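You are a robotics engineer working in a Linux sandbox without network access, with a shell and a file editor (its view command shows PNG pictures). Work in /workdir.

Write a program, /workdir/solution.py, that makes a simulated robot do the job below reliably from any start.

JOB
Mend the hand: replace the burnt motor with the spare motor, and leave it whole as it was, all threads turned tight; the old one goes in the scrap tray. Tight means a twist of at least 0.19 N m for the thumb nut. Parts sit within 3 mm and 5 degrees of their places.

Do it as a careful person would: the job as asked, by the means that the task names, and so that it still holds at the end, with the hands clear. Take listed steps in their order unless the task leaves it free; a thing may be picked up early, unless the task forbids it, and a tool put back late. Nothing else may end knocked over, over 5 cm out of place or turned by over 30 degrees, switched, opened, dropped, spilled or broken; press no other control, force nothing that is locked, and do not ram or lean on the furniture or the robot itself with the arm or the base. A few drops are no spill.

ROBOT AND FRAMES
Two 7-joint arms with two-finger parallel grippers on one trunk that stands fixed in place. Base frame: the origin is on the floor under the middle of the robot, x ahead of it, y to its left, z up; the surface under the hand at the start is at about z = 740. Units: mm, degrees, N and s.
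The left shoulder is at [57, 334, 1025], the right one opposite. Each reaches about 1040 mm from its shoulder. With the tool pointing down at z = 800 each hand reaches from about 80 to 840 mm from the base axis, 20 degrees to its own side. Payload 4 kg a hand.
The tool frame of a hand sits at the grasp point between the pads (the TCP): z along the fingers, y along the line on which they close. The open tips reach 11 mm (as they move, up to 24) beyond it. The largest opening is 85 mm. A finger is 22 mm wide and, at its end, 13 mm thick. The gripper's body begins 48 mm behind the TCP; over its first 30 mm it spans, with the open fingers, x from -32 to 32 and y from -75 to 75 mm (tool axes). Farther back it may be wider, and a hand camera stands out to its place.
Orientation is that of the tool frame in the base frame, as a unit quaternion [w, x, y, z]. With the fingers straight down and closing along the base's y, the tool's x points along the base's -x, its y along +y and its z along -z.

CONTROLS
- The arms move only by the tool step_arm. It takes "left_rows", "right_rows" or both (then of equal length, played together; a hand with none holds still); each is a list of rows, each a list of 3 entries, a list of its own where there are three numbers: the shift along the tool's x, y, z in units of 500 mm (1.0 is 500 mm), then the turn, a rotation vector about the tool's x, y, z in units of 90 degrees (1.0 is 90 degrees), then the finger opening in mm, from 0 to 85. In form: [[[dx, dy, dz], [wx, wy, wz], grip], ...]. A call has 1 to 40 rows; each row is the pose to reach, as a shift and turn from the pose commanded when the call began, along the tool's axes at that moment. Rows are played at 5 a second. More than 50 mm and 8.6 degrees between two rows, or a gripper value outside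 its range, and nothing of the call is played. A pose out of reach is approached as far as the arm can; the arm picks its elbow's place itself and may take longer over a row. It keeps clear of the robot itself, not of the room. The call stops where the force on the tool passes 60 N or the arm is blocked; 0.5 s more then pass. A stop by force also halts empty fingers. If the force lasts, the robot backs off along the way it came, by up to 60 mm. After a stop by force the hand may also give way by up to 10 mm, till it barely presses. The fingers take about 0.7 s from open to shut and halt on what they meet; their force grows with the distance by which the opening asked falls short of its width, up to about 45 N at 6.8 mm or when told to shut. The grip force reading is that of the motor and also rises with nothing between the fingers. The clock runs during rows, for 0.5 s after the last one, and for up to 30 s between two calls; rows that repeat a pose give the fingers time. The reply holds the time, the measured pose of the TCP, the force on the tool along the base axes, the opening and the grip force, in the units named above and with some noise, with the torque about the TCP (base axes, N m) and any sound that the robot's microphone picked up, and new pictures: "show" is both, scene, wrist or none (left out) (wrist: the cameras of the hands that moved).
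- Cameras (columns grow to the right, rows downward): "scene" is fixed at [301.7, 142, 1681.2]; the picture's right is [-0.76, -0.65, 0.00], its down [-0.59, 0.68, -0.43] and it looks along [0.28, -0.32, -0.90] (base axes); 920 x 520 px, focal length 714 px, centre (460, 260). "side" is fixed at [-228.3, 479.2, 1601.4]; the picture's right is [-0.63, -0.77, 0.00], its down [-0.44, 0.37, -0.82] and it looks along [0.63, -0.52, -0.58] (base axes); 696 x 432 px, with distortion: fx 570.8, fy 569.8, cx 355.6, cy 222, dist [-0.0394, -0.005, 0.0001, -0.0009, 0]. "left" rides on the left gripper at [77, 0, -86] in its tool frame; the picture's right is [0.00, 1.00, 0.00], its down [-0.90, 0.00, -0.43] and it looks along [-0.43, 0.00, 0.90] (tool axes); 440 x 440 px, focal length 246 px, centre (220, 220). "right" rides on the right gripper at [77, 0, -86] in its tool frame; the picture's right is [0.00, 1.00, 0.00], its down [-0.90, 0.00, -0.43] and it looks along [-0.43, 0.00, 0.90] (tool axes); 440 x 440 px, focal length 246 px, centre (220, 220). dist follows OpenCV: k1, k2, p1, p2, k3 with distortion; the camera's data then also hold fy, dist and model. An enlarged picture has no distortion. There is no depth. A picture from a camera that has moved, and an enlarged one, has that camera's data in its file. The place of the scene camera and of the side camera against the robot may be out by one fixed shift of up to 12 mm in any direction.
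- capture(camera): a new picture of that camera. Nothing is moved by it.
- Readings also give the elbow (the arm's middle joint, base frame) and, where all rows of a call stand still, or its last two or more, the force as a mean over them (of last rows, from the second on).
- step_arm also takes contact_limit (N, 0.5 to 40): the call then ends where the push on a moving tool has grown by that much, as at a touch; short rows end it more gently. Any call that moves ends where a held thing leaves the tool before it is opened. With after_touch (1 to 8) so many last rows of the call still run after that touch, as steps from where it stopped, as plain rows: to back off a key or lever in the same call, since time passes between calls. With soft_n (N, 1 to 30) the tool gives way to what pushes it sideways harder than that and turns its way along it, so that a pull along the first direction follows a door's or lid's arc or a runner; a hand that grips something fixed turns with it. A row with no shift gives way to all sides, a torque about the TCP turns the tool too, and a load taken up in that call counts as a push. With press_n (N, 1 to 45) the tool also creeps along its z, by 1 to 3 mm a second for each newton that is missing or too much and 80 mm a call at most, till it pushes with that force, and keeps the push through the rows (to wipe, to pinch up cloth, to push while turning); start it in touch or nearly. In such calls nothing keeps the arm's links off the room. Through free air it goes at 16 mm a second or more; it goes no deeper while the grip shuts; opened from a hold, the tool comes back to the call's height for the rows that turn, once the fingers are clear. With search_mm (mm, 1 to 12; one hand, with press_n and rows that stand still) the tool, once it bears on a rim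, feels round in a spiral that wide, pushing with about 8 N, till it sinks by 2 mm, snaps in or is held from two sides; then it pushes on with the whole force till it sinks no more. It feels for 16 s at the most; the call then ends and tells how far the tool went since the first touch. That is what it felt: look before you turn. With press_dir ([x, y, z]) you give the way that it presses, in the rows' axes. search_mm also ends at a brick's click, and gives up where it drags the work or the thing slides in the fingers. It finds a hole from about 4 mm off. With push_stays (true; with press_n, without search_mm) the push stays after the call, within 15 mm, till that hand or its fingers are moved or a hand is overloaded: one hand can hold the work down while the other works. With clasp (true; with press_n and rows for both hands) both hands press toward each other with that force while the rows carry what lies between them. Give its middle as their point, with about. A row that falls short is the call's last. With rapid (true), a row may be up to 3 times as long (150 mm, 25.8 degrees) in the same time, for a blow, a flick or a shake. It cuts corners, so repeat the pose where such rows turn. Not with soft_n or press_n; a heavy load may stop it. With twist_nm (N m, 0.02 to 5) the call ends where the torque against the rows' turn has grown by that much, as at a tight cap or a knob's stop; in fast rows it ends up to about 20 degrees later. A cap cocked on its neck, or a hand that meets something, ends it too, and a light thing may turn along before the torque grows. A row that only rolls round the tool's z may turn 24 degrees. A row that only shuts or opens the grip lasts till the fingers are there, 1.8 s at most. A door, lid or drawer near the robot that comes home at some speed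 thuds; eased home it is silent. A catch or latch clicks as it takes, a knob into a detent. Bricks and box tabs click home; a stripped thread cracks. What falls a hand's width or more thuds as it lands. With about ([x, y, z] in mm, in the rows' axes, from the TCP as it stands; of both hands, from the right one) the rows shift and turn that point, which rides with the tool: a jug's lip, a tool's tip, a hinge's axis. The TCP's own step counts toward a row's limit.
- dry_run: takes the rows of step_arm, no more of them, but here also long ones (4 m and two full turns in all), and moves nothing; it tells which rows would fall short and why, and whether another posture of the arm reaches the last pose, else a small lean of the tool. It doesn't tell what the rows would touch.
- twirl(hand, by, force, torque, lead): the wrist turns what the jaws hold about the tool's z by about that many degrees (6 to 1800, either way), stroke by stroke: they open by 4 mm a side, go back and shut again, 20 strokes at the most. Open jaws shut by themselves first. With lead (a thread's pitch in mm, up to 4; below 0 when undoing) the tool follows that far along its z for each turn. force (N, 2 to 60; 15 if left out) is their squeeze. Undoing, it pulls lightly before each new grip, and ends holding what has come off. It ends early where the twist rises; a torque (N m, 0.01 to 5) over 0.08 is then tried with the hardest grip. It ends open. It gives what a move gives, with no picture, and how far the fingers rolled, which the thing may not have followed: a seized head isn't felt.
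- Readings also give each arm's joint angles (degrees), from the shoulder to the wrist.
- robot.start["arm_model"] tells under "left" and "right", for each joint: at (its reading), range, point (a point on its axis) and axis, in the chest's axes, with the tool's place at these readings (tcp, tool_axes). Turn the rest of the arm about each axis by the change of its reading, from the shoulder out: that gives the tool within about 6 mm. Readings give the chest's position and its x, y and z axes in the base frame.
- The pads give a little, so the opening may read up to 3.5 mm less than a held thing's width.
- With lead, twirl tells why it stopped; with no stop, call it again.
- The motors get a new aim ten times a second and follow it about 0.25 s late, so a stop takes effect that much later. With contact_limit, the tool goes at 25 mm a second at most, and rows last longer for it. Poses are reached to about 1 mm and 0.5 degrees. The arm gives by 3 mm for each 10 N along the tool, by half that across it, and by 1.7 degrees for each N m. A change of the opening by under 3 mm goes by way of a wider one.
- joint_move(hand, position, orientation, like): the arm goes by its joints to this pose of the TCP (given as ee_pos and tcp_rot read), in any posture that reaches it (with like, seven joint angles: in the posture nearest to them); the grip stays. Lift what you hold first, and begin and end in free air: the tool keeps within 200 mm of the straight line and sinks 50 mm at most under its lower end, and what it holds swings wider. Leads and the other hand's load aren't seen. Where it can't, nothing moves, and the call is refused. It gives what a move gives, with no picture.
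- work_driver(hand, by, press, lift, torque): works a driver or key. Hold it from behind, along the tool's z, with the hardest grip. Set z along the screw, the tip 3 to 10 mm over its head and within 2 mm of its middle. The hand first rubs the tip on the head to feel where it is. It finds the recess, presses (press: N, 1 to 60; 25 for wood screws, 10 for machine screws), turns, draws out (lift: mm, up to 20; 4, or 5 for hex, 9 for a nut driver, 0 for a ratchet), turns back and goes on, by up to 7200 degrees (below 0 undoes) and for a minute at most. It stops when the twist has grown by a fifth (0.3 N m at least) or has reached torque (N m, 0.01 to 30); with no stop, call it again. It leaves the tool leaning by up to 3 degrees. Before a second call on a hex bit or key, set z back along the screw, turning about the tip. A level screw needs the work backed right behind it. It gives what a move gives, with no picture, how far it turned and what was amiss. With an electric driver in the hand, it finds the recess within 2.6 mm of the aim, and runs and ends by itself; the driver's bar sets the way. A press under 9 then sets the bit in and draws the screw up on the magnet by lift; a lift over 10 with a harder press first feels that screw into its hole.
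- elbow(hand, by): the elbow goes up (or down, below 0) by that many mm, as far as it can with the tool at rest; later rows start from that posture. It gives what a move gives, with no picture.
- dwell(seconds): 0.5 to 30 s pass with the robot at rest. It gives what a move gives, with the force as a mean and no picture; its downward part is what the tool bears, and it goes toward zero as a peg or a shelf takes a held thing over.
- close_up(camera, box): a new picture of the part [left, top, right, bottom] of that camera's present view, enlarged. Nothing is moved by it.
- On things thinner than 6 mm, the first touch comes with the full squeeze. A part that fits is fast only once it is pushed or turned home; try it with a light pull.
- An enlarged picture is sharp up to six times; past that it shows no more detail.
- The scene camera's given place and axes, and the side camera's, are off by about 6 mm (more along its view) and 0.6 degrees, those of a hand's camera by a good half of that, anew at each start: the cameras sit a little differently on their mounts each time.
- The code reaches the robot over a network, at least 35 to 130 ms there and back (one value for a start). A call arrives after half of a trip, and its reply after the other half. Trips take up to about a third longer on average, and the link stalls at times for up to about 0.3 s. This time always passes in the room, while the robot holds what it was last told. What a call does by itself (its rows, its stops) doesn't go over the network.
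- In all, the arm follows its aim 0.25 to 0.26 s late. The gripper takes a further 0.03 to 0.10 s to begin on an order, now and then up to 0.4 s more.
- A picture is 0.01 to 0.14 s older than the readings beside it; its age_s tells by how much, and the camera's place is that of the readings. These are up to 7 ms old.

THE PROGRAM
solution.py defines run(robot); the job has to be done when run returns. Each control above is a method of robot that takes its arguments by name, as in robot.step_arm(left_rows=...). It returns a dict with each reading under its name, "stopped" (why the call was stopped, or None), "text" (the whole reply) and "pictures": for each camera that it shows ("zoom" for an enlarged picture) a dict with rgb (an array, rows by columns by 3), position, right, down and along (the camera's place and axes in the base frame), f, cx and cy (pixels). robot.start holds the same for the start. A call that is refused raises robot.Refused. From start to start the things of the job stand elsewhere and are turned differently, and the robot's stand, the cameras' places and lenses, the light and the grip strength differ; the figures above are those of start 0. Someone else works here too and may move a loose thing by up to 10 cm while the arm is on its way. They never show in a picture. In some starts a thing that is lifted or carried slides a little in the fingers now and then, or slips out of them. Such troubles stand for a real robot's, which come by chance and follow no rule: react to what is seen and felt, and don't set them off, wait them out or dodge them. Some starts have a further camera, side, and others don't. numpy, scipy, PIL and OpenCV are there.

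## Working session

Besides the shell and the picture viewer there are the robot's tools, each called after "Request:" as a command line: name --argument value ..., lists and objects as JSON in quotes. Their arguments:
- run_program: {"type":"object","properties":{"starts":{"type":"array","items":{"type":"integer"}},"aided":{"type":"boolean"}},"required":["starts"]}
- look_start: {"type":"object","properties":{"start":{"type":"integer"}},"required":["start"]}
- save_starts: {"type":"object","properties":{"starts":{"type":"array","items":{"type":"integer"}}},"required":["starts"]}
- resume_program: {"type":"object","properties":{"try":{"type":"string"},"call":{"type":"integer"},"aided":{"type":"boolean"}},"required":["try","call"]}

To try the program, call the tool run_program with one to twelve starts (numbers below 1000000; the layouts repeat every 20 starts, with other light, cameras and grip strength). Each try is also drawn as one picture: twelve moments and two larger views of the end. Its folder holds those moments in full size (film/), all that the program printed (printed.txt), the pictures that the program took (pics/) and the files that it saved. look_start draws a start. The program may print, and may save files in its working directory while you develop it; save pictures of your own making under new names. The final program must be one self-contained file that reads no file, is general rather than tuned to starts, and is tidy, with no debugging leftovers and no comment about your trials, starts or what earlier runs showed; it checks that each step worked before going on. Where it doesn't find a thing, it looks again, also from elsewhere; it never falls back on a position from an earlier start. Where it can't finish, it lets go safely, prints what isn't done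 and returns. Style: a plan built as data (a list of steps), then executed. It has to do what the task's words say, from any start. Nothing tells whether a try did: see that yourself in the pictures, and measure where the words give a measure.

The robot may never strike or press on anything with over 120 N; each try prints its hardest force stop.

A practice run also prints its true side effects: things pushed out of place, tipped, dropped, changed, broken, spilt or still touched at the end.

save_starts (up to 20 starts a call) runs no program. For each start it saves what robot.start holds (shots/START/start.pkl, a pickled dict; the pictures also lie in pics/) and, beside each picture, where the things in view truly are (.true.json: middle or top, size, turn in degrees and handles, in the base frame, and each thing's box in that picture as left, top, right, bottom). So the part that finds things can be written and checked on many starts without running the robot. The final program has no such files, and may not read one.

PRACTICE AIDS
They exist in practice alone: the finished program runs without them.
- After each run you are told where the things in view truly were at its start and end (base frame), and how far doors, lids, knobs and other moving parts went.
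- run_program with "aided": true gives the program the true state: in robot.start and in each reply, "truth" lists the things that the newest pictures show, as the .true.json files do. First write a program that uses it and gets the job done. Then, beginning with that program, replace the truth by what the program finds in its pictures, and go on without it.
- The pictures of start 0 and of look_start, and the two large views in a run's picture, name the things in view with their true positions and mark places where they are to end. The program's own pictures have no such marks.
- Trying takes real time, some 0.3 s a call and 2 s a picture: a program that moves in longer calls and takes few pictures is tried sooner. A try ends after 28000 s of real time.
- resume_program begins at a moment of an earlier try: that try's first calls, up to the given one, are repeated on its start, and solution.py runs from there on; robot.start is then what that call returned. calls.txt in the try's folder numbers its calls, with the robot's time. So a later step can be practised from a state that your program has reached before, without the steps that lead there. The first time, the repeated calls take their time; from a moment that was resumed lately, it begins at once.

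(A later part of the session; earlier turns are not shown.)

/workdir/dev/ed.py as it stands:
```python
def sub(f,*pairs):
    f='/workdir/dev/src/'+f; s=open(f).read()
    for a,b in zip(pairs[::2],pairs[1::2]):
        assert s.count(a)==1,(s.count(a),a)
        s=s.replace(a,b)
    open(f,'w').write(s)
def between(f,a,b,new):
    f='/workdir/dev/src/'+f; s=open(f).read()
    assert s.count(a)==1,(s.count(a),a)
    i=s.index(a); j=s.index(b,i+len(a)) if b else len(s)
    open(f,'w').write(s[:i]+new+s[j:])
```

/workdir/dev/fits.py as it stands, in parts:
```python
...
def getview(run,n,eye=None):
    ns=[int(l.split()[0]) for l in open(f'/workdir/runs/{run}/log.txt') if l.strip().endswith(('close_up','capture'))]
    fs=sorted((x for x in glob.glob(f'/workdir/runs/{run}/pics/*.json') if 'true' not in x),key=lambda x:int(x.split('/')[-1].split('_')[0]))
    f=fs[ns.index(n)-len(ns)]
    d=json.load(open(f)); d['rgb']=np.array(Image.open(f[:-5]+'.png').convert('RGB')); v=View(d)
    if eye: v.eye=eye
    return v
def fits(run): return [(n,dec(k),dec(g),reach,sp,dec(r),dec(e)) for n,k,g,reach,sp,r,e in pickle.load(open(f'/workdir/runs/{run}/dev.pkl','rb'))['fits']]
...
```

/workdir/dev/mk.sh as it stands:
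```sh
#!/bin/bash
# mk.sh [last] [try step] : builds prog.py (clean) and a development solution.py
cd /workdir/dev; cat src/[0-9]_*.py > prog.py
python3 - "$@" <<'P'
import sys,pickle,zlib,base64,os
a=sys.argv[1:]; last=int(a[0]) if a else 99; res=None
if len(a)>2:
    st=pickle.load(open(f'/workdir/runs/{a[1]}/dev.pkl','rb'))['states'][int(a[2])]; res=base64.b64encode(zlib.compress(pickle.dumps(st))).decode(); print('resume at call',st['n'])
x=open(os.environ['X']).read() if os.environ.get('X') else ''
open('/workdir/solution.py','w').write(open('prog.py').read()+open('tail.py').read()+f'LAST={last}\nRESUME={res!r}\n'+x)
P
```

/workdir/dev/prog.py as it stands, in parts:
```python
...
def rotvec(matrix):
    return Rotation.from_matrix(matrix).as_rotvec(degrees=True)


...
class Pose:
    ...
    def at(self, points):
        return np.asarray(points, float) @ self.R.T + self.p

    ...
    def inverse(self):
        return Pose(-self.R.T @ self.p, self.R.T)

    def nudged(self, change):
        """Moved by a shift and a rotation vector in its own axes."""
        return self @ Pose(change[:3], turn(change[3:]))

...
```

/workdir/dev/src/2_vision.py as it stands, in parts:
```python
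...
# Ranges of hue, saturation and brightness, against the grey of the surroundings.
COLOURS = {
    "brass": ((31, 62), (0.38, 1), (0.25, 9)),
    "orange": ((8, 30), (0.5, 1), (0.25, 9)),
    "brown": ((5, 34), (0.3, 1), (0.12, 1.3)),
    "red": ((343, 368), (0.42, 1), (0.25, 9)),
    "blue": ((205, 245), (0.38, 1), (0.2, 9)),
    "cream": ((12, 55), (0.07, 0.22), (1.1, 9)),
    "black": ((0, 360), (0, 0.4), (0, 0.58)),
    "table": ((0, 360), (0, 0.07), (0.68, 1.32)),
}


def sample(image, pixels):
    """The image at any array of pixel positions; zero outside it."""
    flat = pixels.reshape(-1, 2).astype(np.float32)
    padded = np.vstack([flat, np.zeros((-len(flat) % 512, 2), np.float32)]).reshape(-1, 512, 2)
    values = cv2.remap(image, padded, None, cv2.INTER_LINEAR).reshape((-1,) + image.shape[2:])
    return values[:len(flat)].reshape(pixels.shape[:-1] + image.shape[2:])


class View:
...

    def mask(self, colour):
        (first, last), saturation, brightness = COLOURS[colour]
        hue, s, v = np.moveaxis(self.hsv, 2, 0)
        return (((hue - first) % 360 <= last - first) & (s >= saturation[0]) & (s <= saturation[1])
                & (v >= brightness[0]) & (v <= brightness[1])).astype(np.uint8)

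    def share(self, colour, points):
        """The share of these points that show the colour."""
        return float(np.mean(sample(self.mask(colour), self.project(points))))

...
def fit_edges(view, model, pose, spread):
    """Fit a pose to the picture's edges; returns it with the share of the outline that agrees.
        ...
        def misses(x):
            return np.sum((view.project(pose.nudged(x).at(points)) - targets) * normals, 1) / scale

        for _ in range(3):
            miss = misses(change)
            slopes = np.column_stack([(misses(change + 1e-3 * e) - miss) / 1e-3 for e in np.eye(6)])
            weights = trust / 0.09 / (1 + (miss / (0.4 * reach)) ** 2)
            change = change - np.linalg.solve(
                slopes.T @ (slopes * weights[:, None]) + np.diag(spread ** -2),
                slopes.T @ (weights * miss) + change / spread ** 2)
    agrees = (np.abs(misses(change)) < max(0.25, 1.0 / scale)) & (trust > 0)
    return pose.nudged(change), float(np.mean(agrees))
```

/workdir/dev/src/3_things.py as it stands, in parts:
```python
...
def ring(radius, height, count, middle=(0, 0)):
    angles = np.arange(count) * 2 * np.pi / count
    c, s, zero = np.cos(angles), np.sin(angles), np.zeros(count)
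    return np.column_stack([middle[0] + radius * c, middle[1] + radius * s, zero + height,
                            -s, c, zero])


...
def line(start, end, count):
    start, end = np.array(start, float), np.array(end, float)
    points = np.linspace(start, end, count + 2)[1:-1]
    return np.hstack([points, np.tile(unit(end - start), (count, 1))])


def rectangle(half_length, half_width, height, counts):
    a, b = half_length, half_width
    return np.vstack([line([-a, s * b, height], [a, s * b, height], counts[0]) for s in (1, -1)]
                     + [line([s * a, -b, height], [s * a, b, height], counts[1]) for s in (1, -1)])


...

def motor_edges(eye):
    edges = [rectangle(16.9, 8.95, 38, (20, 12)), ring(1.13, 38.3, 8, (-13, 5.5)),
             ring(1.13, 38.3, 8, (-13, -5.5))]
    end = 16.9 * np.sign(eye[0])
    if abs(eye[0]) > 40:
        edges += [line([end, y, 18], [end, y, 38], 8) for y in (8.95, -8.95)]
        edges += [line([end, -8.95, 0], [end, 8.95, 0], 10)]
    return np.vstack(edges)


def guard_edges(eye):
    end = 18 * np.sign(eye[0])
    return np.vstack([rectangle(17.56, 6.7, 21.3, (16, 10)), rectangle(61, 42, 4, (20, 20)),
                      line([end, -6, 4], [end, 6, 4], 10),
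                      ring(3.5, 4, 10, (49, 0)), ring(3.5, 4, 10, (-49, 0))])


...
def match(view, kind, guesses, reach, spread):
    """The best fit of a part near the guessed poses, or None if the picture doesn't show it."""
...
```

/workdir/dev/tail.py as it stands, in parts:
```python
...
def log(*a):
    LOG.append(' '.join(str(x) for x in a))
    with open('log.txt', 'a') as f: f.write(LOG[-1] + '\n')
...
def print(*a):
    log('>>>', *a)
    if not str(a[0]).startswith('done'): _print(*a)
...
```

View /tmp/a.png

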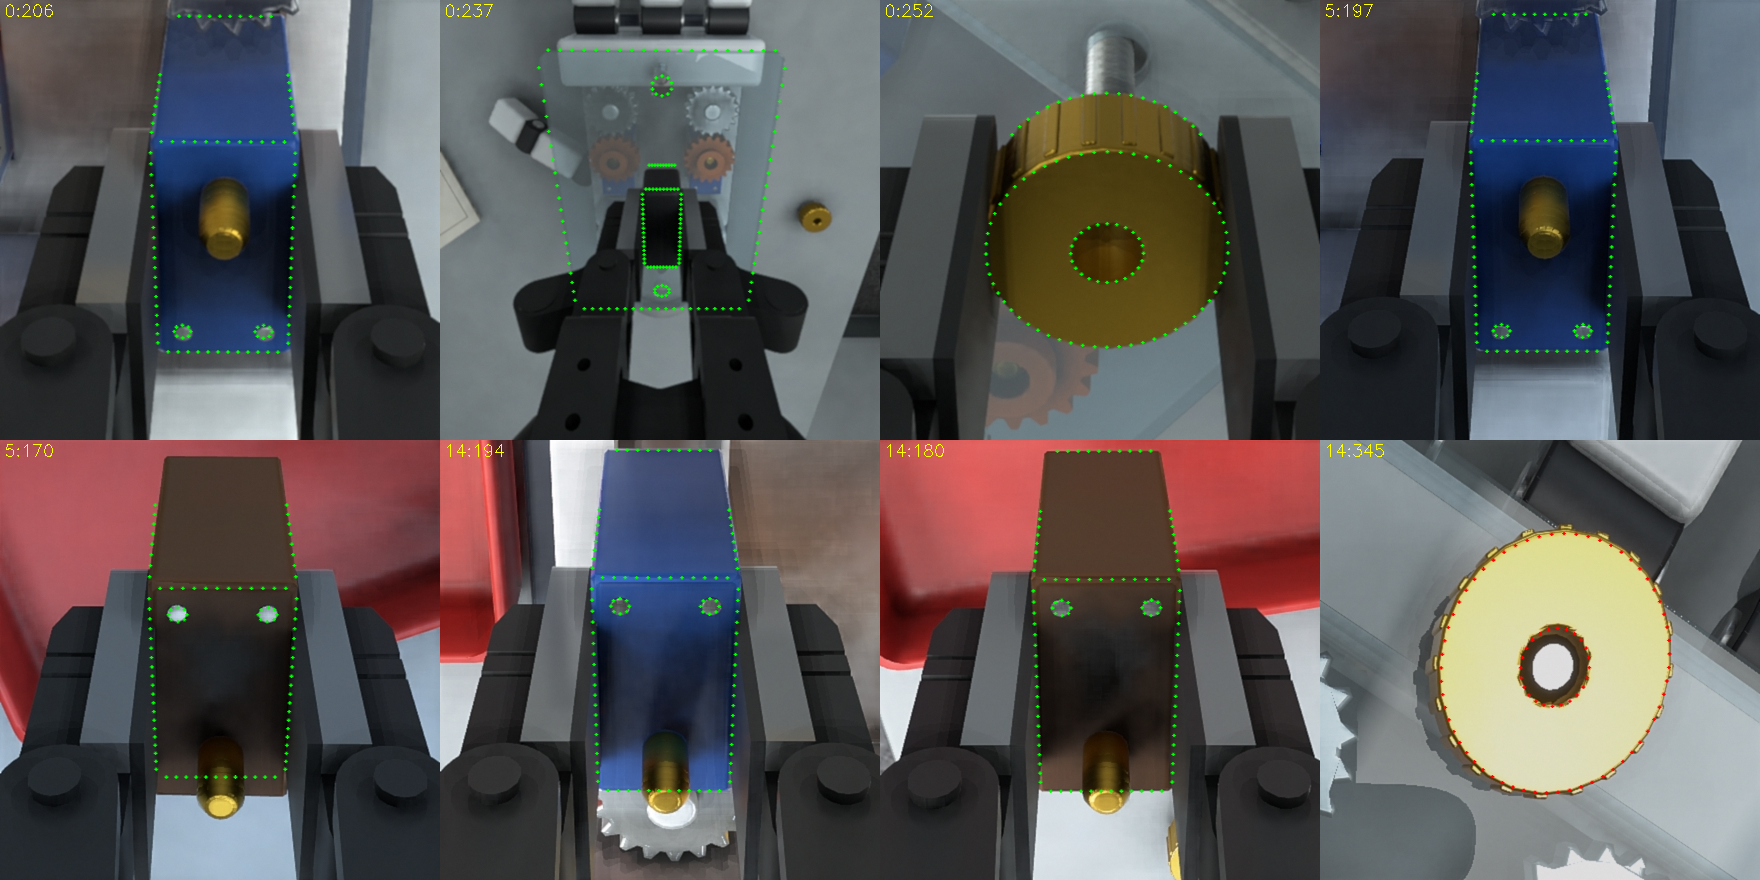

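```bash
cd /workdir/dev; python3 - <<'E'
from ed import *
between('2_vision.py','COLOURS = {','def sample(','''COLOURS = {
    "brass": [((31, 62), (0.38, 1), (0.25, 9)), ((39, 70), (0.14, 1), (1.4, 9))],
    "orange": [((8, 30), (0.5, 1), (0.25, 9))],
    "brown": [((5, 34), (0.3, 1), (0.12, 1.3))],
    "red": [((343, 368), (0.42, 1), (0.25, 9))],
    "blue": [((205, 245), (0.38, 1), (0.2, 9))],
    "cream": [((12, 55), (0.07, 0.22), (1.1, 9))],
    "black": [((0, 360), (0, 0.4), (0, 0.58))],
    "table": [((0, 360), (0, 0.07), (0.68, 1.32))],
}


''')
between('2_vision.py','    def mask(','    def share(','''    def mask(self, colour):
        hue, s, v = np.moveaxis(self.hsv, 2, 0)
        return np.any([((hue - h0) % 360 <= h1 - h0) & (s >= s0) & (s <= s1) & (v >= v0) & (v <= v1)
                       for (h0, h1), (s0, s1), (v0, v1) in COLOURS[colour]], axis=0).astype(np.uint8)

''')
sub('2_vision.py','''    agrees = (np.abs(misses(change)) < max(0.25, 1.0 / scale)) & (trust > 0)
    return pose.nudged(change), float(np.mean(agrees))''','''    agrees = np.abs(misses(change)) < max(0.25, 1.0 / scale)
    return pose.nudged(change), float(np.sum(agrees * np.minimum(2 * trust, 1)) / len(shown))''')
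between('3_things.py','def motor_edges','def guard_edges','''def motor_edges(eye):
    edges = [rectangle(16.7, 8.9, 37.7, (20, 12)), ring(1.13, 38.3, 8, (-13, 5.5)),
             ring(1.13, 38.3, 8, (-13, -5.5)), ring(1.8, 47, 10, (9, 0))]
    end = 16.7 * np.sign(eye[0])
    if abs(eye[0]) > 40:
        edges += [line([end, y, 18], [end, y, 38], 8) for y in (8.9, -8.9)]
        edges += [line([end, -8.9, 0.3], [end, 8.9, 0.3], 10)]
    return np.vstack(edges)


''')
E
./mk.sh; cat > t6.py <<'E'
from fits import *
import re
rows=[]
for run in sys.argv[2:]:
    L={int(l.split()[0]):l.split()[1] for l in open(f'/workdir/runs/{run}/log.txt') if l.strip().endswith('close_up')}
    for n,k,g,reach,sp,r,e in fits(run):
        if k.colour not in sys.argv[1] or 'calibrate' in L[n]: continue
        v=getview(run,n,e); p=match(v,k,g,reach,sp)
        d=p and g[0].inverse()@p
        print(run[9:],n,k.colour,L[n].split('/')[-2],p and (d.p.round(1),rotvec(d.R).round(1),round(fit_edges(v,k.edges,p,sp)[1],2),[round(v.share(c,p.at(P)),2) for c,P in k.marks]))
E
python3 t6.py blue,brown,black 010_start{0,5,14}
```

```text
0 34 blue inspect (array([0.8, 0.5, 0.1]), array([  -0.,   -0., -176.]), 0.82, [1.0, 1.0])
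0 143 black see (array([-1.1,  0.3, -0.4]), array([-0. , -0. , -0.1]), 0.6, [1.0])
0 150 black see_hold (array([ 0. , -0.3, -0.6]), array([-0.1,  0.1,  0.2]), 0.52, [1.0])
0 154 black see (array([ 0.1,  0.5, -0.1]), array([-0. , -0. , -0.4]), 0.51, [1.0])
0 173 brown see (array([ 0.5, -0.1,  0.1]), array([0. , 0. , 0.3]), 0.79, [1.0, 1.0])
0 181 brown see_hold (array([-0.5, -0.1, -0.2]), array([ 0.1, -0.5,  0.3]), 0.67, [1.0, 1.0])
0 188 blue see (array([ 0.1,  0.9, -0.1]), array([ 0. , -0. ,  0.2]), 0.76, [0.75, 1.0])
0 194 blue see_hold (array([-8.6,  0.1, -1. ]), array([ 0. , 13.1, -0.1]), 0.58, [0.88, 0.94])
0 199 blue see (array([-0. , -0.1, -0.1]), array([ 0. , -0. ,  0.2]), 0.88, [1.0, 1.0])
0 206 blue see_hold (array([-2.1,  0.2, -1.9]), array([-0. , -0.3,  0. ]), 0.63, [1.0, 1.0])
0 211 blue see (array([ 0.6, -0.3, -0. ]), array([-0., -0.,  0.]), 0.76, [1.0, 1.0])
0 230 black see (array([0.8, 0.6, 0.1]), array([0. , 0. , 0.3]), 0.58, [1.0])
0 237 black see_hold (array([ 0.4,  0.4, -0.4]), array([0.2, 0.6, 0.1]), 0.58, [1.0])
0 241 black see (array([-0.9,  0.5, -0.3]), array([-0. , -0. , -0.4]), 0.62, [1.0])
5 34 blue inspect (array([ 0.6, -0.1,  0.1]), array([ 0. , -0. ,  5.9]), 0.8, [1.0, 1.0])
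5 132 black see (array([ 0.5, -0. , -0.3]), array([-0.,  0.,  0.]), 0.56, [1.0])
5 139 black see_hold (array([-0.4,  0.3,  0.1]), array([-0. ,  0.4, -0.1]), 0.5, [1.0])
5 143 black see (array([ 0.3, -0.3, -0.1]), array([-0.,  0.,  0.]), 0.59, [1.0])
5 162 brown see (array([0. , 0.3, 0.2]), array([ 0. , -0. ,  0.3]), 0.83, [1.0, 1.0])
5 170 brown see_hold (array([ 1. , -0.4,  0.6]), array([ 0.1,  0.2, -0.3]), 0.66, [1.0, 1.0])
5 178 blue see (array([-0.2, -0.1,  0.2]), array([ 0. , -0. ,  0.2]), 0.94, [1.0, 1.0])
5 185 blue see_hold (array([-0.5,  0.1, -1.1]), array([-0. , -0.7, -0.2]), 0.66, [0.88, 1.0])
5 190 blue see (array([ 0.8, -0.3, -0. ]), array([0. , 0. , 0.2]), 0.93, [1.0, 1.0])
5 197 blue see_hold (array([-1.4,  0.2, -0.3]), array([-0.1,  0.7,  0.3]), 0.65, [1.0, 1.0])
5 202 blue see (array([-0.1,  0.3,  0.1]), array([0. , 0. , 0.3]), 0.84, [1.0, 1.0])
5 221 black see (array([-0.6, -0.6, -0.1]), array([-0. , -0. , -0.2]), 0.61, [1.0])
5 228 black see_hold (array([-0.1, -0.3, -0.1]), array([ 0.2,  0.1, -0.1]), 0.56, [1.0])
5 232 black see (array([-0.2,  0.5, -0.1]), array([-0. , -0. , -0.5]), 0.64, [1.0])
14 34 blue inspect (array([ 0. , -0.6,  0.2]), array([ 0. , -0. ,  5.2]), 0.81, [1.0, 1.0])
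14 142 black see (array([ 0.5,  0. , -0. ]), array([-0. ,  0. , -0.1]), 0.54, [1.0])
14 149 black see_hold (array([-0.4,  0.3, -0.3]), array([-0. ,  0.4,  0.1]), 0.56, [1.0])
14 153 black see (array([ 0.5, -0.8, -0.3]), array([-0. ,  0. ,  0.1]), 0.59, [1.0])
14 172 brown see (array([0. , 0.2, 0.2]), array([-0. , -0. ,  0.1]), 0.8, [1.0, 1.0])
14 180 brown see_hold (array([ 0.4,  0.2, -0.1]), array([-0., -0., -0.]), 0.68, [1.0, 1.0])
14 187 blue see (array([-0.2,  0.5, -0. ]), array([ 0. , -0. , -0.1]), 0.88, [1.0, 1.0])
14 194 blue see_hold (array([ 0.8, -0.1, -0.2]), array([-0. , -0.4, -0. ]), 0.72, [1.0, 1.0])
14 199 blue see (array([-0.4,  0.3,  0.1]), array([ 0. , -0. , -0.7]), 0.82, [1.0, 1.0])
14 218 black see (array([ 0.5, -0.7, -0.3]), array([-0. ,  0. ,  0.2]), 0.55, [1.0])
14 225 black see_hold (array([-0. , -0.1, -0.2]), array([-0.1,  0.3,  0.1]), 0.53, [1.0])
14 229 black see (array([-0.3,  0.9, -0.1]), array([-0. ,  0. ,  0.2]), 0.56, [1.0])
14 346 black see (array([ 0.7,  1.1, -0.3]), array([-0. , -0. ,  0.1]), 0.67, [0.75])
14 352 black see (array([ 0.6,  0.9, -0.3]), array([-0., -0.,  0.]), 0.67, [0.75])
14 358 black see (array([ 0.7,  1.2, -0.3]), array([-0., -0.,  0.]), 0.68, [0.88])
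14 364 black see (array([ 0.4,  1. , -0.4]), array([-0., -0.,  0.]), 0.68, [0.88])
14 370 black see (array([ 0.6,  1.1, -0.2]), array([-0., -0.,  0.]), 0.72, [0.88])
```

```bash
cd /workdir/dev; ls; wc src/*; cat mk.sh; cat tail.py; cat src/1_geometry.py
```

```text
base.py
ed.py
fits.py
mk.sh
mont.py
prog.py
src
t2.py
t3.py
t4.py
t5.py
t6.py
t_cal.py
t_col.py
t_cov.py
tail.py
v.py
vis.py
  133   438  3688 src/1_geometry.py
  172  1006  8593 src/2_vision.py
  152  1021  7291 src/3_things.py
  125   723  6217 src/4_arm.py
  397  2408 19934 src/5_bench.py
  320  1657 14131 src/6_steps.py
 1299  7253 59854 total
#!/bin/bash
# mk.sh [last] [try step] : builds prog.py (clean) and a development solution.py
cd /workdir/dev; cat src/[0-9]_*.py > prog.py
python3 - "$@" <<'P'
import sys,pickle,zlib,base64,os
a=sys.argv[1:]; last=int(a[0]) if a else 99; res=None
if len(a)>2:
    st=pickle.load(open(f'/workdir/runs/{a[1]}/dev.pkl','rb'))['states'][int(a[2])]; res=base64.b64encode(zlib.compress(pickle.dumps(st))).decode(); print('resume at call',st['n'])
x=open(os.environ['X']).read() if os.environ.get('X') else ''
open('/workdir/solution.py','w').write(open('prog.py').read()+open('tail.py').read()+f'LAST={last}\nRESUME={res!r}\n'+x)
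P


# ======================= DEV HARNESS =======================
import pickle, base64, time, traceback, sys, zlib
KINDS = dict(NUT=NUT, GEAR=GEAR, GUARD=GUARD, GOOD=GOOD_MOTOR, BURNT=BURNT_MOTOR)
LOG = []
def log(*a):
    LOG.append(' '.join(str(x) for x in a))
    with open('log.txt', 'a') as f: f.write(LOG[-1] + '\n')
def r1(x, n=1): return np.round(x, n).tolist()
def ps(p): return None if p is None else (r1(p.p), r1(p.yaw), r1(p.lean))
class Proxy:
    def __init__(s, robot): s.r = robot; s.n = 0; s.start = robot.start; s.Refused = robot.Refused; s.last = robot.start; s.side = 'left'
    def __getattr__(s, name):
        f = getattr(s.r, name)
        def call(**kw):
            s.n += 1
            who = '/'.join(fr.name for fr in traceback.extract_stack()[:-1] if fr.name not in ('run', 'carry_out', 'send', 'play', '<module>', 'go', 'call', 'wrapped') and 'solution' in fr.filename)
            try: r = f(**kw)
            except s.Refused as e: log(s.n, who, name, 'REFUSED', e); raise
            if name == 'step_arm':
                k = 'left' if 'left_rows' in kw else 'right'; s.last = r
                w, x, y, z = r[k + '_tcp_rot']; P = Pose(r[k + '_ee_pos'], Rotation.from_quat([x, y, z, w]).as_matrix())
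                ex = [l for l in r['text'].split('\n') if not l.startswith(('time_s', 'left_', 'right_', 'chest', 'left joints', 'right joints'))]
                log(s.n, r['time_s'], who, len(kw[k + '_rows']), r1(P.p), 'y%.1f l%.1f' % (wrap(P.yaw + 180), P.lean), 'q', r[k + '_joint angles'][6], 'F', r[k + '_contact_force'], 'T', r[k + '_torque'][2], 'w', r[k + '_width'], r[k + '_grasp_force'], ' | '.join(e.replace('(left hand)', '').replace('the force on the tool changed by as much as was asked', 'TOUCH').replace('; the commanded pose now lies on the rows', '')[:260] for e in ex))
            else:
                log(s.n, who, name)
            if 'truth' in r: s.truth = r['truth']
            return r
        return call
def enc(o):
    if isinstance(o, Pose): return ('Pose', o.p.tolist(), o.R.tolist())
    if isinstance(o, Solid): return ('Solid', o.faces.tolist())
    if isinstance(o, Kind): return ('Kind', [k for k, v in KINDS.items() if v is o][0])
    if isinstance(o, Part): return ('Part', enc(o.__dict__))
    if isinstance(o, np.ndarray): return ('arr', o.tolist())
    if isinstance(o, np.generic): return o.item()
    if isinstance(o, dict): return {k: enc(v) for k, v in o.items()}
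    if isinstance(o, list): return [enc(v) for v in o]
    return o
def dec(o):
    if isinstance(o, tuple):
        if o[0] == 'Pose': return Pose(o[1], np.array(o[2]))
        if o[0] == 'Solid': s = Solid.__new__(Solid); s.faces = np.array(o[1]); return s
        if o[0] == 'Kind': return KINDS[o[1]]
        if o[0] == 'Part': return Part(**dec(o[1]))
        if o[0] == 'arr': return np.array(o[1])
    if isinstance(o, dict): return {k: dec(v) for k, v in o.items()}
    if isinstance(o, list): return [dec(v) for v in o]
    return o
def state(b):
    d = {k: v for k, v in b.__dict__.items() if k not in ('robot', 'arms', 'arm', 'views', 'load')}
    a = b.arm
    return enc(dict(b=d, load=b.load and b.load.name, a=dict(aim=a.aim, grip=a.grip, readings=a.readings, mount_error=a.mount_error, mount=a.mount, shoulder=a.shoulder)))
def restore(b, st):
    st = dec(st); b.__dict__.update(st['b']); b.load = b.parts.get(st['load']); b.arm.__dict__.update(st['a'])
_match = match
def match(view, kind, guesses, reach, spread):
    r = _match(view, kind, guesses, reach, spread)
    q = r and fit_edges(view, kind.edges, r, spread)[1]
    log('   match', kind.colour, 'guess', ps(guesses[0]), '->', ps(r), q and round(q, 2))
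    FITS.append((ROBOT.n, enc(kind), enc(guesses), reach, np.array(spread).tolist(), enc(r), enc(view.eye)))
    return r
FITS = []
_see_hold = Bench.see_hold
def wrapped(b):
    h = b.hold; _see_hold(b); log('   hold', r1(h.p), '->', r1(b.hold.p), 'turn', r1(rotvec(b.hold.R @ h.R.T)))
Bench.see_hold = wrapped
def run(robot):
    global ROBOT
    if RESUME:
        st = pickle.loads(zlib.decompress(base64.b64decode(RESUME)))
        now = dict(robot.start); now['pictures'] = {k: dict(v, rgb=np.zeros((440, 440, 3), np.uint8)) for k, v in st['pictures'].items()}; now['arm_model'] = st['arm_model']
    robot = ROBOT = Proxy(robot); first = 0
    if RESUME: robot.start = now
    bench = Bench(robot)
    if RESUME: restore(bench, st['state']); first = st['k']; robot.n = st['n']
    pics = {k: {a: (np.asarray(b).tolist() if not isinstance(b, str) else b) for a, b in v.items() if a != 'rgb'} for k, v in robot.start['pictures'].items() if k in ('left', 'right')}
    states = {}
    try:
        for k, step in list(enumerate(PLAN))[first:LAST]:
            states[k] = dict(state=state(bench), k=k, n=robot.n, pictures=pics, arm_model=robot.start['arm_model'])
            log('=====', k, step[0], 'after call', robot.n)
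            if not carry_out(bench, *step):
                let_go(bench); print('not done:', step[0]); break
            if k == 2: log('hand', ps(bench.hand), 'err', r1(bench.arm.mount_error, 2), 'tray', ps(bench.tray))
        else:
            k = LAST; states[k] = dict(state=state(bench), k=k, n=robot.n, pictures=pics, arm_model=robot.start['arm_model'])
            extra(bench)
    finally:
        pickle.dump(dict(states=states, fits=FITS), open('dev.pkl', 'wb'))
_print = print
def print(*a):
    log('>>>', *a)
    if not str(a[0]).startswith('done'): _print(*a)
def extra(bench): pass
"""Mend the robot hand: swap its burnt motor for the spare and close it up again.

Units are mm, degrees, N and N m. The frame of every part has its origin in the middle of the
part's underside, with z up and x along its length.
"""
import functools
import itertools
from dataclasses import dataclass
from typing import Callable

import cv2
import numpy as np
from scipy.optimize import least_squares, minimize
from scipy.spatial import ConvexHull
from scipy.spatial.transform import Rotation

UP = np.array([0.0, 0.0, 1.0])


class Trouble(Exception):
    """An action did not have the effect that it should have had."""


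# ------------------------------------------------------------------------------------ geometry

def turn(vector):
    return Rotation.from_rotvec(vector, degrees=True).as_matrix()


def rotvec(matrix):
    return Rotation.from_matrix(matrix).as_rotvec(degrees=True)


def spin(angle):
    return turn([0, 0, angle])


def wrap(angle, period=360.0):
    return (angle + period / 2) % period - period / 2


def norm(vector):
    return np.linalg.norm(vector, axis=-1)


def unit(vector):
    return vector / np.maximum(norm(vector), 1e-9)[..., None]


def bearing(vector):
    return np.degrees(np.arctan2(vector[1], vector[0]))


def swing(start, end):
    """The shortest rotation vector that takes one direction to another."""
    axis = np.cross(start, end)
    return unit(axis) * np.degrees(np.arctan2(norm(axis), start @ end))


def down(yaw, pitch=0.0):
    """The tool pointing down; at yaw 0 its camera is on the robot's side."""
    return spin(yaw) @ np.diag([-1.0, 1.0, -1.0]) @ turn([0, pitch, 0])


class Pose:
    """A rigid frame with origin p and axes R."""

    def __init__(self, p=(0, 0, 0), R=None):
        self.p = np.array(p, float)
        self.R = np.eye(3) if R is None else R

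    def __matmul__(self, other):
        return Pose(self.at(other.p), self.R @ other.R)

    def at(self, points):
        return np.asarray(points, float) @ self.R.T + self.p

    def local(self, points):
        return (np.asarray(points, float) - self.p) @ self.R

    def inverse(self):
        return Pose(-self.R.T @ self.p, self.R.T)

    def nudged(self, change):
        """Moved by a shift and a rotation vector in its own axes."""
        return self @ Pose(change[:3], turn(change[3:]))

    def spun(self, angle):
        return Pose(self.p, self.R @ spin(angle))

    def raised(self, height):
        return Pose(self.p + UP * height, self.R)

    @property
    def yaw(self):
        return bearing(self.R[:, 0])

    @property
    def lean(self):
        """The angle between its z and the vertical, whichever way z points."""
        return np.degrees(np.arccos(min(1.0, abs(self.R[2, 2]))))


def box(xs, ys, zs):
    return np.array(list(itertools.product(xs, ys, zs)), float)


def drum(radius, *heights):
    angles = np.radians(np.arange(0, 360, 22.5))
    return np.array([[radius * np.cos(a), radius * np.sin(a), z] for z in heights for a in angles])


def skin(corners, spacing):
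    """Points all over the faces of an axis-parallel box."""
    low, high = corners.min(0), corners.max(0)
    points = box(*[np.linspace(a, b, int((b - a) / spacing) + 2) for a, b in zip(low, high)])
    return points[np.any((points == low) | (points == high), axis=1)]


class Solid:
    """A convex obstacle."""

    def __init__(self, corners):
        self.faces = np.unique(ConvexHull(corners).equations.round(4), axis=0)

    def gaps(self, points):
        return np.max(points @ self.faces[:, :3].T + self.faces[:, 3], axis=-1)


def clearance(points, solids):
    return min((solid.gaps(points).min() for solid in solids), default=np.inf)
```

```bash
cd /workdir/dev; cat src/2_vision.py src/3_things.py
```

```text
# -------------------------------------------------------------------------------------- vision

# Ranges of hue, saturation and brightness, against the grey of the surroundings.
COLOURS = {
    "brass": [((31, 62), (0.38, 1), (0.25, 9)), ((39, 70), (0.14, 1), (1.4, 9))],
    "orange": [((8, 30), (0.5, 1), (0.25, 9))],
    "brown": [((5, 34), (0.3, 1), (0.12, 1.3))],
    "red": [((343, 368), (0.42, 1), (0.25, 9))],
    "blue": [((205, 245), (0.38, 1), (0.2, 9))],
    "cream": [((12, 55), (0.07, 0.22), (1.1, 9))],
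    "black": [((0, 360), (0, 0.4), (0, 0.58))],
    "table": [((0, 360), (0, 0.07), (0.68, 1.32))],
}


def sample(image, pixels):
    """The image at any array of pixel positions; zero outside it."""
    flat = pixels.reshape(-1, 2).astype(np.float32)
    padded = np.vstack([flat, np.zeros((-len(flat) % 512, 2), np.float32)]).reshape(-1, 512, 2)
    values = cv2.remap(image, padded, None, cv2.INTER_LINEAR).reshape((-1,) + image.shape[2:])
    return values[:len(flat)].reshape(pixels.shape[:-1] + image.shape[2:])


class View:
    """A picture together with the camera that took it."""

    def __init__(self, picture, mount_error=np.zeros(6)):
        self.rgb = np.asarray(picture["rgb"], np.float32)
        self.size = np.array(self.rgb.shape[1::-1])
        self.focal = float(picture["f"])
        self.centre = np.array([picture["cx"], picture["cy"]], float) - 0.5
        axes = np.column_stack([picture["right"], picture["down"], picture["along"]])
        self.stated = Pose(picture["position"], Rotation.from_matrix(axes).as_matrix())
        self.eye = self.stated.nudged(mount_error)
        self.gradients = {}
        smooth = cv2.GaussianBlur(self.rgb, (0, 0), 0.8)
        most, least = smooth.max(2), smooth.min(2)
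        grey = smooth[(least > 60) & (most < 240) & (least > 0.67 * most)]
        self.balanced = smooth / (np.median(grey, axis=0) if len(grey) > 500 else np.float32(128))
        self.hsv = cv2.cvtColor(self.balanced, cv2.COLOR_RGB2HSV)

    def project(self, points):
        local = self.eye.local(points)
        return self.centre + self.focal * local[..., :2] / np.maximum(local[..., 2:], 1.0)

    def ground(self, pixel, height):
        """Where the ray through a pixel comes down to that height."""
        ray = self.eye.R @ np.append((pixel - self.centre) / self.focal, 1.0)
        return self.eye.p + ray * (height - self.eye.p[2]) / min(ray[2], -1e-3)

    def scale(self, point):
        """Pixels for each mm at that point."""
        return self.focal / max(self.eye.local(point)[2], 1.0)

    def inside(self, pixels, margin=4):
        return np.all((pixels >= margin) & (pixels < self.size - margin), axis=-1)

    def mask(self, colour):
        hue, s, v = np.moveaxis(self.hsv, 2, 0)
        return np.any([((hue - h0) % 360 <= h1 - h0) & (s >= s0) & (s <= s1) & (v >= v0) & (v <= v1)
                       for (h0, h1), (s0, s1), (v0, v1) in COLOURS[colour]], axis=0).astype(np.uint8)

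    def share(self, colour, points):
        """The share of these points that show the colour."""
        return float(np.mean(sample(self.mask(colour), self.project(points))))

    def blobs(self, colour, height):
        """Patches of a colour as (place at that height, area in mm^2, mask)."""
        count, labels, stats, middles = cv2.connectedComponentsWithStats(self.mask(colour))
        found = []
        for k in range(1, count):
            if stats[k, cv2.CC_STAT_AREA] >= 12:
                place = self.ground(middles[k], height)
                area = stats[k, cv2.CC_STAT_AREA] / self.scale(place) ** 2
                found.append((place, area, labels == k))
        return found

    def gradient(self, blur):
        if blur not in self.gradients:
            image = cv2.GaussianBlur(np.log(self.rgb + 25), (0, 0), blur)
            self.gradients[blur] = [cv2.Sobel(image, cv2.CV_32F, 1 - k, k, scale=0.31 * blur)
                                    for k in (0, 1)]
        return self.gradients[blur]

    def contrast(self, pixels, normals, blur):
        """How strong an edge there is at these pixels, across these normals."""
        across, along = (sample(image, pixels) for image in self.gradient(blur))
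        return np.sqrt(np.mean((across * normals[..., :1] + along * normals[..., 1:]) ** 2, -1))

    def outline(self, model, pose):
        """The model's edge points, with their pixels and their normals in the picture."""
        edges = model(pose.local(self.eye.p))
        pixels = self.project(pose.at(edges[:, :3]))
        tangents = unit(self.project(pose.at(edges[:, :3] + 0.1 * edges[:, 3:])) - pixels)
        return edges[:, :3], pixels, tangents[:, ::-1] * [1, -1]


def fit_silhouette(view, weights, corners, guesses, step):
    """Slide and spin a convex shape on its level till it covers the most weight."""
    weights = weights.astype(np.float32)

    def moved(guess, x):
        return Pose(guess.p + [x[0], x[1], 0], spin(x[2]) @ guess.R)

    def loss(x, guess):
        pixels = np.clip(view.project(moved(guess, x).at(corners)), -2000, 2000)
        cover = np.zeros(weights.shape, np.uint8)
        cv2.fillConvexPoly(cover, cv2.convexHull((pixels * 16).astype(np.int32)), 1, shift=4)
        return -cv2.mean(weights, cover)[0] * cv2.countNonZero(cover)

    options = dict(initial_simplex=np.vstack([np.zeros(3), np.diag([step, step, 15.0])]),
                   xatol=0.3, fatol=3, maxfev=150)
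    fits = [(minimize(loss, np.zeros(3), args=(guess,), method="Nelder-Mead", options=options),
             guess) for guess in guesses]
    best, guess = min(fits, key=lambda fit: fit[0].fun)
    return moved(guess, best.x), -best.fun / max(1, np.sum(weights > 0))


def slide_to_edges(view, model, pose, reach):
    """Shift a pose on its level to where its outline meets the most contrast."""
    scale = view.scale(pose.p)
    blur = max(1.0, round(0.6 * scale) / 2)
    steps = np.arange(-reach * scale, reach * scale + 1, 1.3 * blur)
    shifts = np.stack(np.meshgrid(steps, steps), -1).reshape(-1, 1, 2)
    points, pixels, normals = view.outline(model, pose)
    thin = slice(None, None, len(points) // 100 + 1)
    contrast = view.contrast(pixels[thin] + shifts, normals[thin], blur)
    scores = np.mean(contrast / (contrast + 0.15), axis=1)
    middle = pose.at(points.mean(0))
    place = view.ground(view.project(middle) + shifts[np.argmax(scores), 0], middle[2])
    return scores.max(), Pose(pose.p + place - middle, pose.R)


def fit_edges(view, model, pose, spread):
    """Fit a pose to the picture's edges; returns it with the share of the outline that agrees.

    spread tells how far each of the three shifts and three turns can be expected to be off.
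    """
    spread = np.maximum(np.array(spread, float), 1e-3)
    scale, change = view.scale(pose.p), np.zeros(6)
    for reach in (1.2, 0.8, 0.5, 0.4):
        points, pixels, normals = view.outline(model, pose.nudged(change))
        shown = view.inside(pixels)
        if shown.sum() < 12:
            return pose, 0.0
        points, pixels, normals = points[shown], pixels[shown], normals[shown]
        offsets = np.linspace(-1, 1, 25) * max(reach * scale, 2.0)
        profile = view.contrast(pixels[:, None] + offsets[:, None] * normals[:, None],
                                normals[:, None], 1.2)
        inner = profile[:, 1:-1]
        peaks = inner * (inner >= profile[:, :-2]) * (inner > profile[:, 2:])
        k = np.argmax(peaks * np.exp(-(offsets[1:-1] / offsets[-1]) ** 2), axis=1)
        rows = np.arange(len(k))
        before, peak, after = profile[rows, k], peaks[rows, k], profile[rows, k + 2]
        fine = np.clip((before - after) / np.minimum(2 * (before - 2 * peak + after), -1e-9), -1, 1)
        targets = pixels + (offsets[k + 1] + fine * (offsets[1] - offsets[0]))[:, None] * normals
        trust = (peak > 0.025) * peak / (peak + 0.1)

        def misses(x):
            return np.sum((view.project(pose.nudged(x).at(points)) - targets) * normals, 1) / scale

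        for _ in range(3):
            miss = misses(change)
            slopes = np.column_stack([(misses(change + 1e-3 * e) - miss) / 1e-3 for e in np.eye(6)])
            weights = trust / 0.09 / (1 + (miss / (0.4 * reach)) ** 2)
            change = change - np.linalg.solve(
                slopes.T @ (slopes * weights[:, None]) + np.diag(spread ** -2),
                slopes.T @ (weights * miss) + change / spread ** 2)
    agrees = np.abs(misses(change)) < max(0.25, 1.0 / scale)
    return pose.nudged(change), float(np.sum(agrees * np.minimum(2 * trust, 1)) / len(shown))


# ---------------------------------------------------------------- what the things look like
# An edge model gives, for a camera at `eye`, points on the visible edges and their tangents.

def ring(radius, height, count, middle=(0, 0)):
    angles = np.arange(count) * 2 * np.pi / count
    c, s, zero = np.cos(angles), np.sin(angles), np.zeros(count)
    return np.column_stack([middle[0] + radius * c, middle[1] + radius * s, zero + height,
                            -s, c, zero])


def near_side(edges, eye):
    outward = edges[:, [4, 3]] * [1, -1]
    return edges[np.sum(outward * unit(eye - edges[:, :3])[:, :2], axis=1) > 0.25]


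def line(start, end, count):
    start, end = np.array(start, float), np.array(end, float)
    points = np.linspace(start, end, count + 2)[1:-1]
    return np.hstack([points, np.tile(unit(end - start), (count, 1))])


def rectangle(half_length, half_width, height, counts):
    a, b = half_length, half_width
    return np.vstack([line([-a, s * b, height], [a, s * b, height], counts[0]) for s in (1, -1)]
                     + [line([s * a, -b, height], [s * a, b, height], counts[1]) for s in (1, -1)])


def nut_edges(eye):
    return np.vstack([ring(11.3, 14, 60), ring(3.4, 14, 24), near_side(ring(11.4, 4, 60), eye)])


def gear_edges(eye):
    flanks = [line(spin(tooth + 7.8 * s) @ [11.0, 0, 8], spin(tooth + 2.3 * s) @ [13.1, 0, 8], 2)
              for tooth in range(0, 360, 20) for s in (1, -1)]
    return np.vstack([ring(6.9, 12, 40), ring(3.3, 12, 24)] + flanks)


def motor_edges(eye):
    edges = [rectangle(16.7, 8.9, 37.7, (20, 12)), ring(1.13, 38.3, 8, (-13, 5.5)),
             ring(1.13, 38.3, 8, (-13, -5.5)), ring(1.8, 47, 10, (9, 0))]
    end = 16.7 * np.sign(eye[0])
    if abs(eye[0]) > 40:
        edges += [line([end, y, 18], [end, y, 38], 8) for y in (8.9, -8.9)]
        edges += [line([end, -8.9, 0.3], [end, 8.9, 0.3], 10)]
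    return np.vstack(edges)


def guard_edges(eye):
    end = 18 * np.sign(eye[0])
    return np.vstack([rectangle(17.56, 6.7, 21.3, (16, 10)), rectangle(61, 42, 4, (20, 20)),
                      line([end, -6, 4], [end, 6, 4], 10),
                      ring(3.5, 4, 10, (49, 0)), ring(3.5, 4, 10, (-49, 0))])


@dataclass(frozen=True)
class Kind:
    """One sort of loose part."""
    colour: str
    edges: Callable
    body: np.ndarray        # corners of the coloured body
    bulk: tuple             # corners of the convex pieces that it takes up
    marks: tuple            # (colour, points) by which it is recognised
    symmetry: float         # the turn after which it looks the same
    grips: tuple            # (tool yaw, width between the pads); the first two suit its seat
    grip_height: float      # of the point on its axis that the pads take
    grip_depth: float       # how far the finger tips go past that point
    engagement: float       # how far it is lowered onto or into its seat

    @property
    def radius(self):
        return max(norm(piece[:, :2]).max() for piece in self.bulk)

    @property
    def height(self):
        return max(piece[:, 2].max() for piece in self.bulk)


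def motor_kind(colour):
    body = box((-17, 17), (-9, 9), (0, 38))
    marks = ((colour, box((0, 4, 9, 14), (-6.5, 6.5), (38,))), ("brass", drum(1.0, 44, 46) + [9, 0, 0]))
    return Kind(colour, motor_edges, body, (body, box((6, 12), (-3, 3), (38, 47))), marks, 360,
                ((180, 18), (0, 18), (90, 34), (270, 34)), 30, 6, 16)


NUT = Kind("brass", nut_edges, drum(11.4, 4, 14), (drum(11.4, 0, 14),),
           (("brass", drum(7, 14)),), 0, tuple((yaw, 22.6) for yaw in range(0, 360, 30)), 9, 6, 12)
GEAR = Kind("orange", gear_edges, np.vstack([drum(12.5, 0, 8), drum(6.9, 12)]), (drum(13, 0, 12),),
            (("orange", drum(5, 12)),), 20, tuple((yaw, 24.5) for yaw in (180, 0, 60, 120, 240, 300)),
            4.5, 3, 10)
HANDLE = box((-18, 18), (-7, 7), (4, 22))
GUARD = Kind("black", guard_edges, HANDLE, (HANDLE, box((-61, 61), (-42, 42), (0, 4))),
             (("black", box((-12, -4, 4, 12), (-3, 3), (22,))),), 180, ((180, 14), (0, 14)),
             14, 7, 16)
GOOD_MOTOR, BURNT_MOTOR = motor_kind("blue"), motor_kind("brown")

# The hand on its stand, from the table under the middle of its guard, x towards its fingers.
STUD_X, NUT_Z, GUARD_Z, GEAR_Z, MOTOR_Z, MOTOR_X, MOTOR_Y, SHAFT_X = 49, 91, 87, 72, 34, -7, 24, 9
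HAND_PIECES = (
    box((-123, 62), (-55, 55), (0, 8)), box((-61, 59), (-42, 42), (0, 50)),
    box((39, 59), (-42, 42), (0, 87)), box((-61, -37), (-33, 33), (0, 87)),
    box((-118, -61), (-32, 32), (0, 72)), box((59, 167), (-42, 42), (0, 75)),
    box((-24, 22), (40, 96), (0, 62)), drum(13, 0, 83) + [26, 24, 0], drum(13, 0, 83) + [26, -24, 0],
    box((46, 52), (-3, 3), (0, 103)), box((-52, -46), (-3, 3), (0, 103)))
THREAD_PITCH, THREAD_LENGTH = 1.0, 6.0
TRAY = box((-60, 60), (-45, 45), (0, 26))
CARD_FACE = np.vstack([box((-210, 210), (-96,), (0,)), box((-210, 210), (0,), (265,))])
CARD = np.vstack([CARD_FACE, box((-210, 210), (96,), (0,))])


def match(view, kind, guesses, reach, spread):
    """The best fit of a part near the guessed poses, or None if the picture doesn't show it."""
    slid = sorted((slide_to_edges(view, kind.edges, guess, reach) for guess in guesses),
                  key=lambda result: -result[0])
    fits = [fit_edges(view, kind.edges, pose, spread) for _, pose in slid[:3]]
    fits = [(pose, agreement) for pose, agreement in fits if agreement > 0.45
            and all(view.share(colour, pose.at(points)) > 0.4 for colour, points in kind.marks)]
    return max(fits, key=lambda fit: fit[1])[0] if fits else None


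def nut_pair(view, table):
    """The undersides of two nuts that have the guard's handle between them, or None."""
    nuts = [place for place, area, _ in view.blobs("brass", table + NUT_Z + 11) if 200 < area < 900]
    for a, b in itertools.combinations(nuts, 2):
        handle = (a + b) / 2 + np.outer(np.linspace(-0.12, 0.12, 7), b - a) + 4 * UP
        if abs(norm(b - a) - 2 * STUD_X) < 10 and view.share("black", handle) > 0.6:
            return np.array([a, b]) - 11 * UP
    return None


def find_card(view, table):
    """The pose of the instruction card and its area in the picture, or (None, 0)."""
    cream = cv2.morphologyEx(view.mask("cream"), cv2.MORPH_OPEN, np.ones((3, 3), np.uint8))
    if cream.sum() < 1200:
        return None, 0
    place = view.ground(np.median(np.argwhere(cream), axis=0)[::-1], table + 100)
    facing = bearing(place - view.eye.p) - 90
    guesses = [Pose([place[0], place[1], table], spin(facing + a)).nudged([along, 60, 0, 0, 0, 0])
               for a in (-60, -30, 0, 30, 60) for along in (-100, 100)]
    weights = cream.astype(float) - bare_table(view)
    pose, cover = fit_silhouette(view, weights, CARD_FACE, guesses, 40)
    return (pose, int(cream.sum())) if cover > 0.5 else (None, 0)


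def bare_table(view):
    """The mask of the large smooth patches that have the table's colour."""
    across, along = view.gradient(2.0)
    rough = np.hypot(across.mean(2), along.mean(2)) > 0.035
    smooth = cv2.erode(view.mask("table") * ~rough, np.ones((3, 3), np.uint8))
    _, labels, stats, _ = cv2.connectedComponentsWithStats(smooth, connectivity=4)
    return smooth * (stats[labels, cv2.CC_STAT_AREA] > 2500)
```

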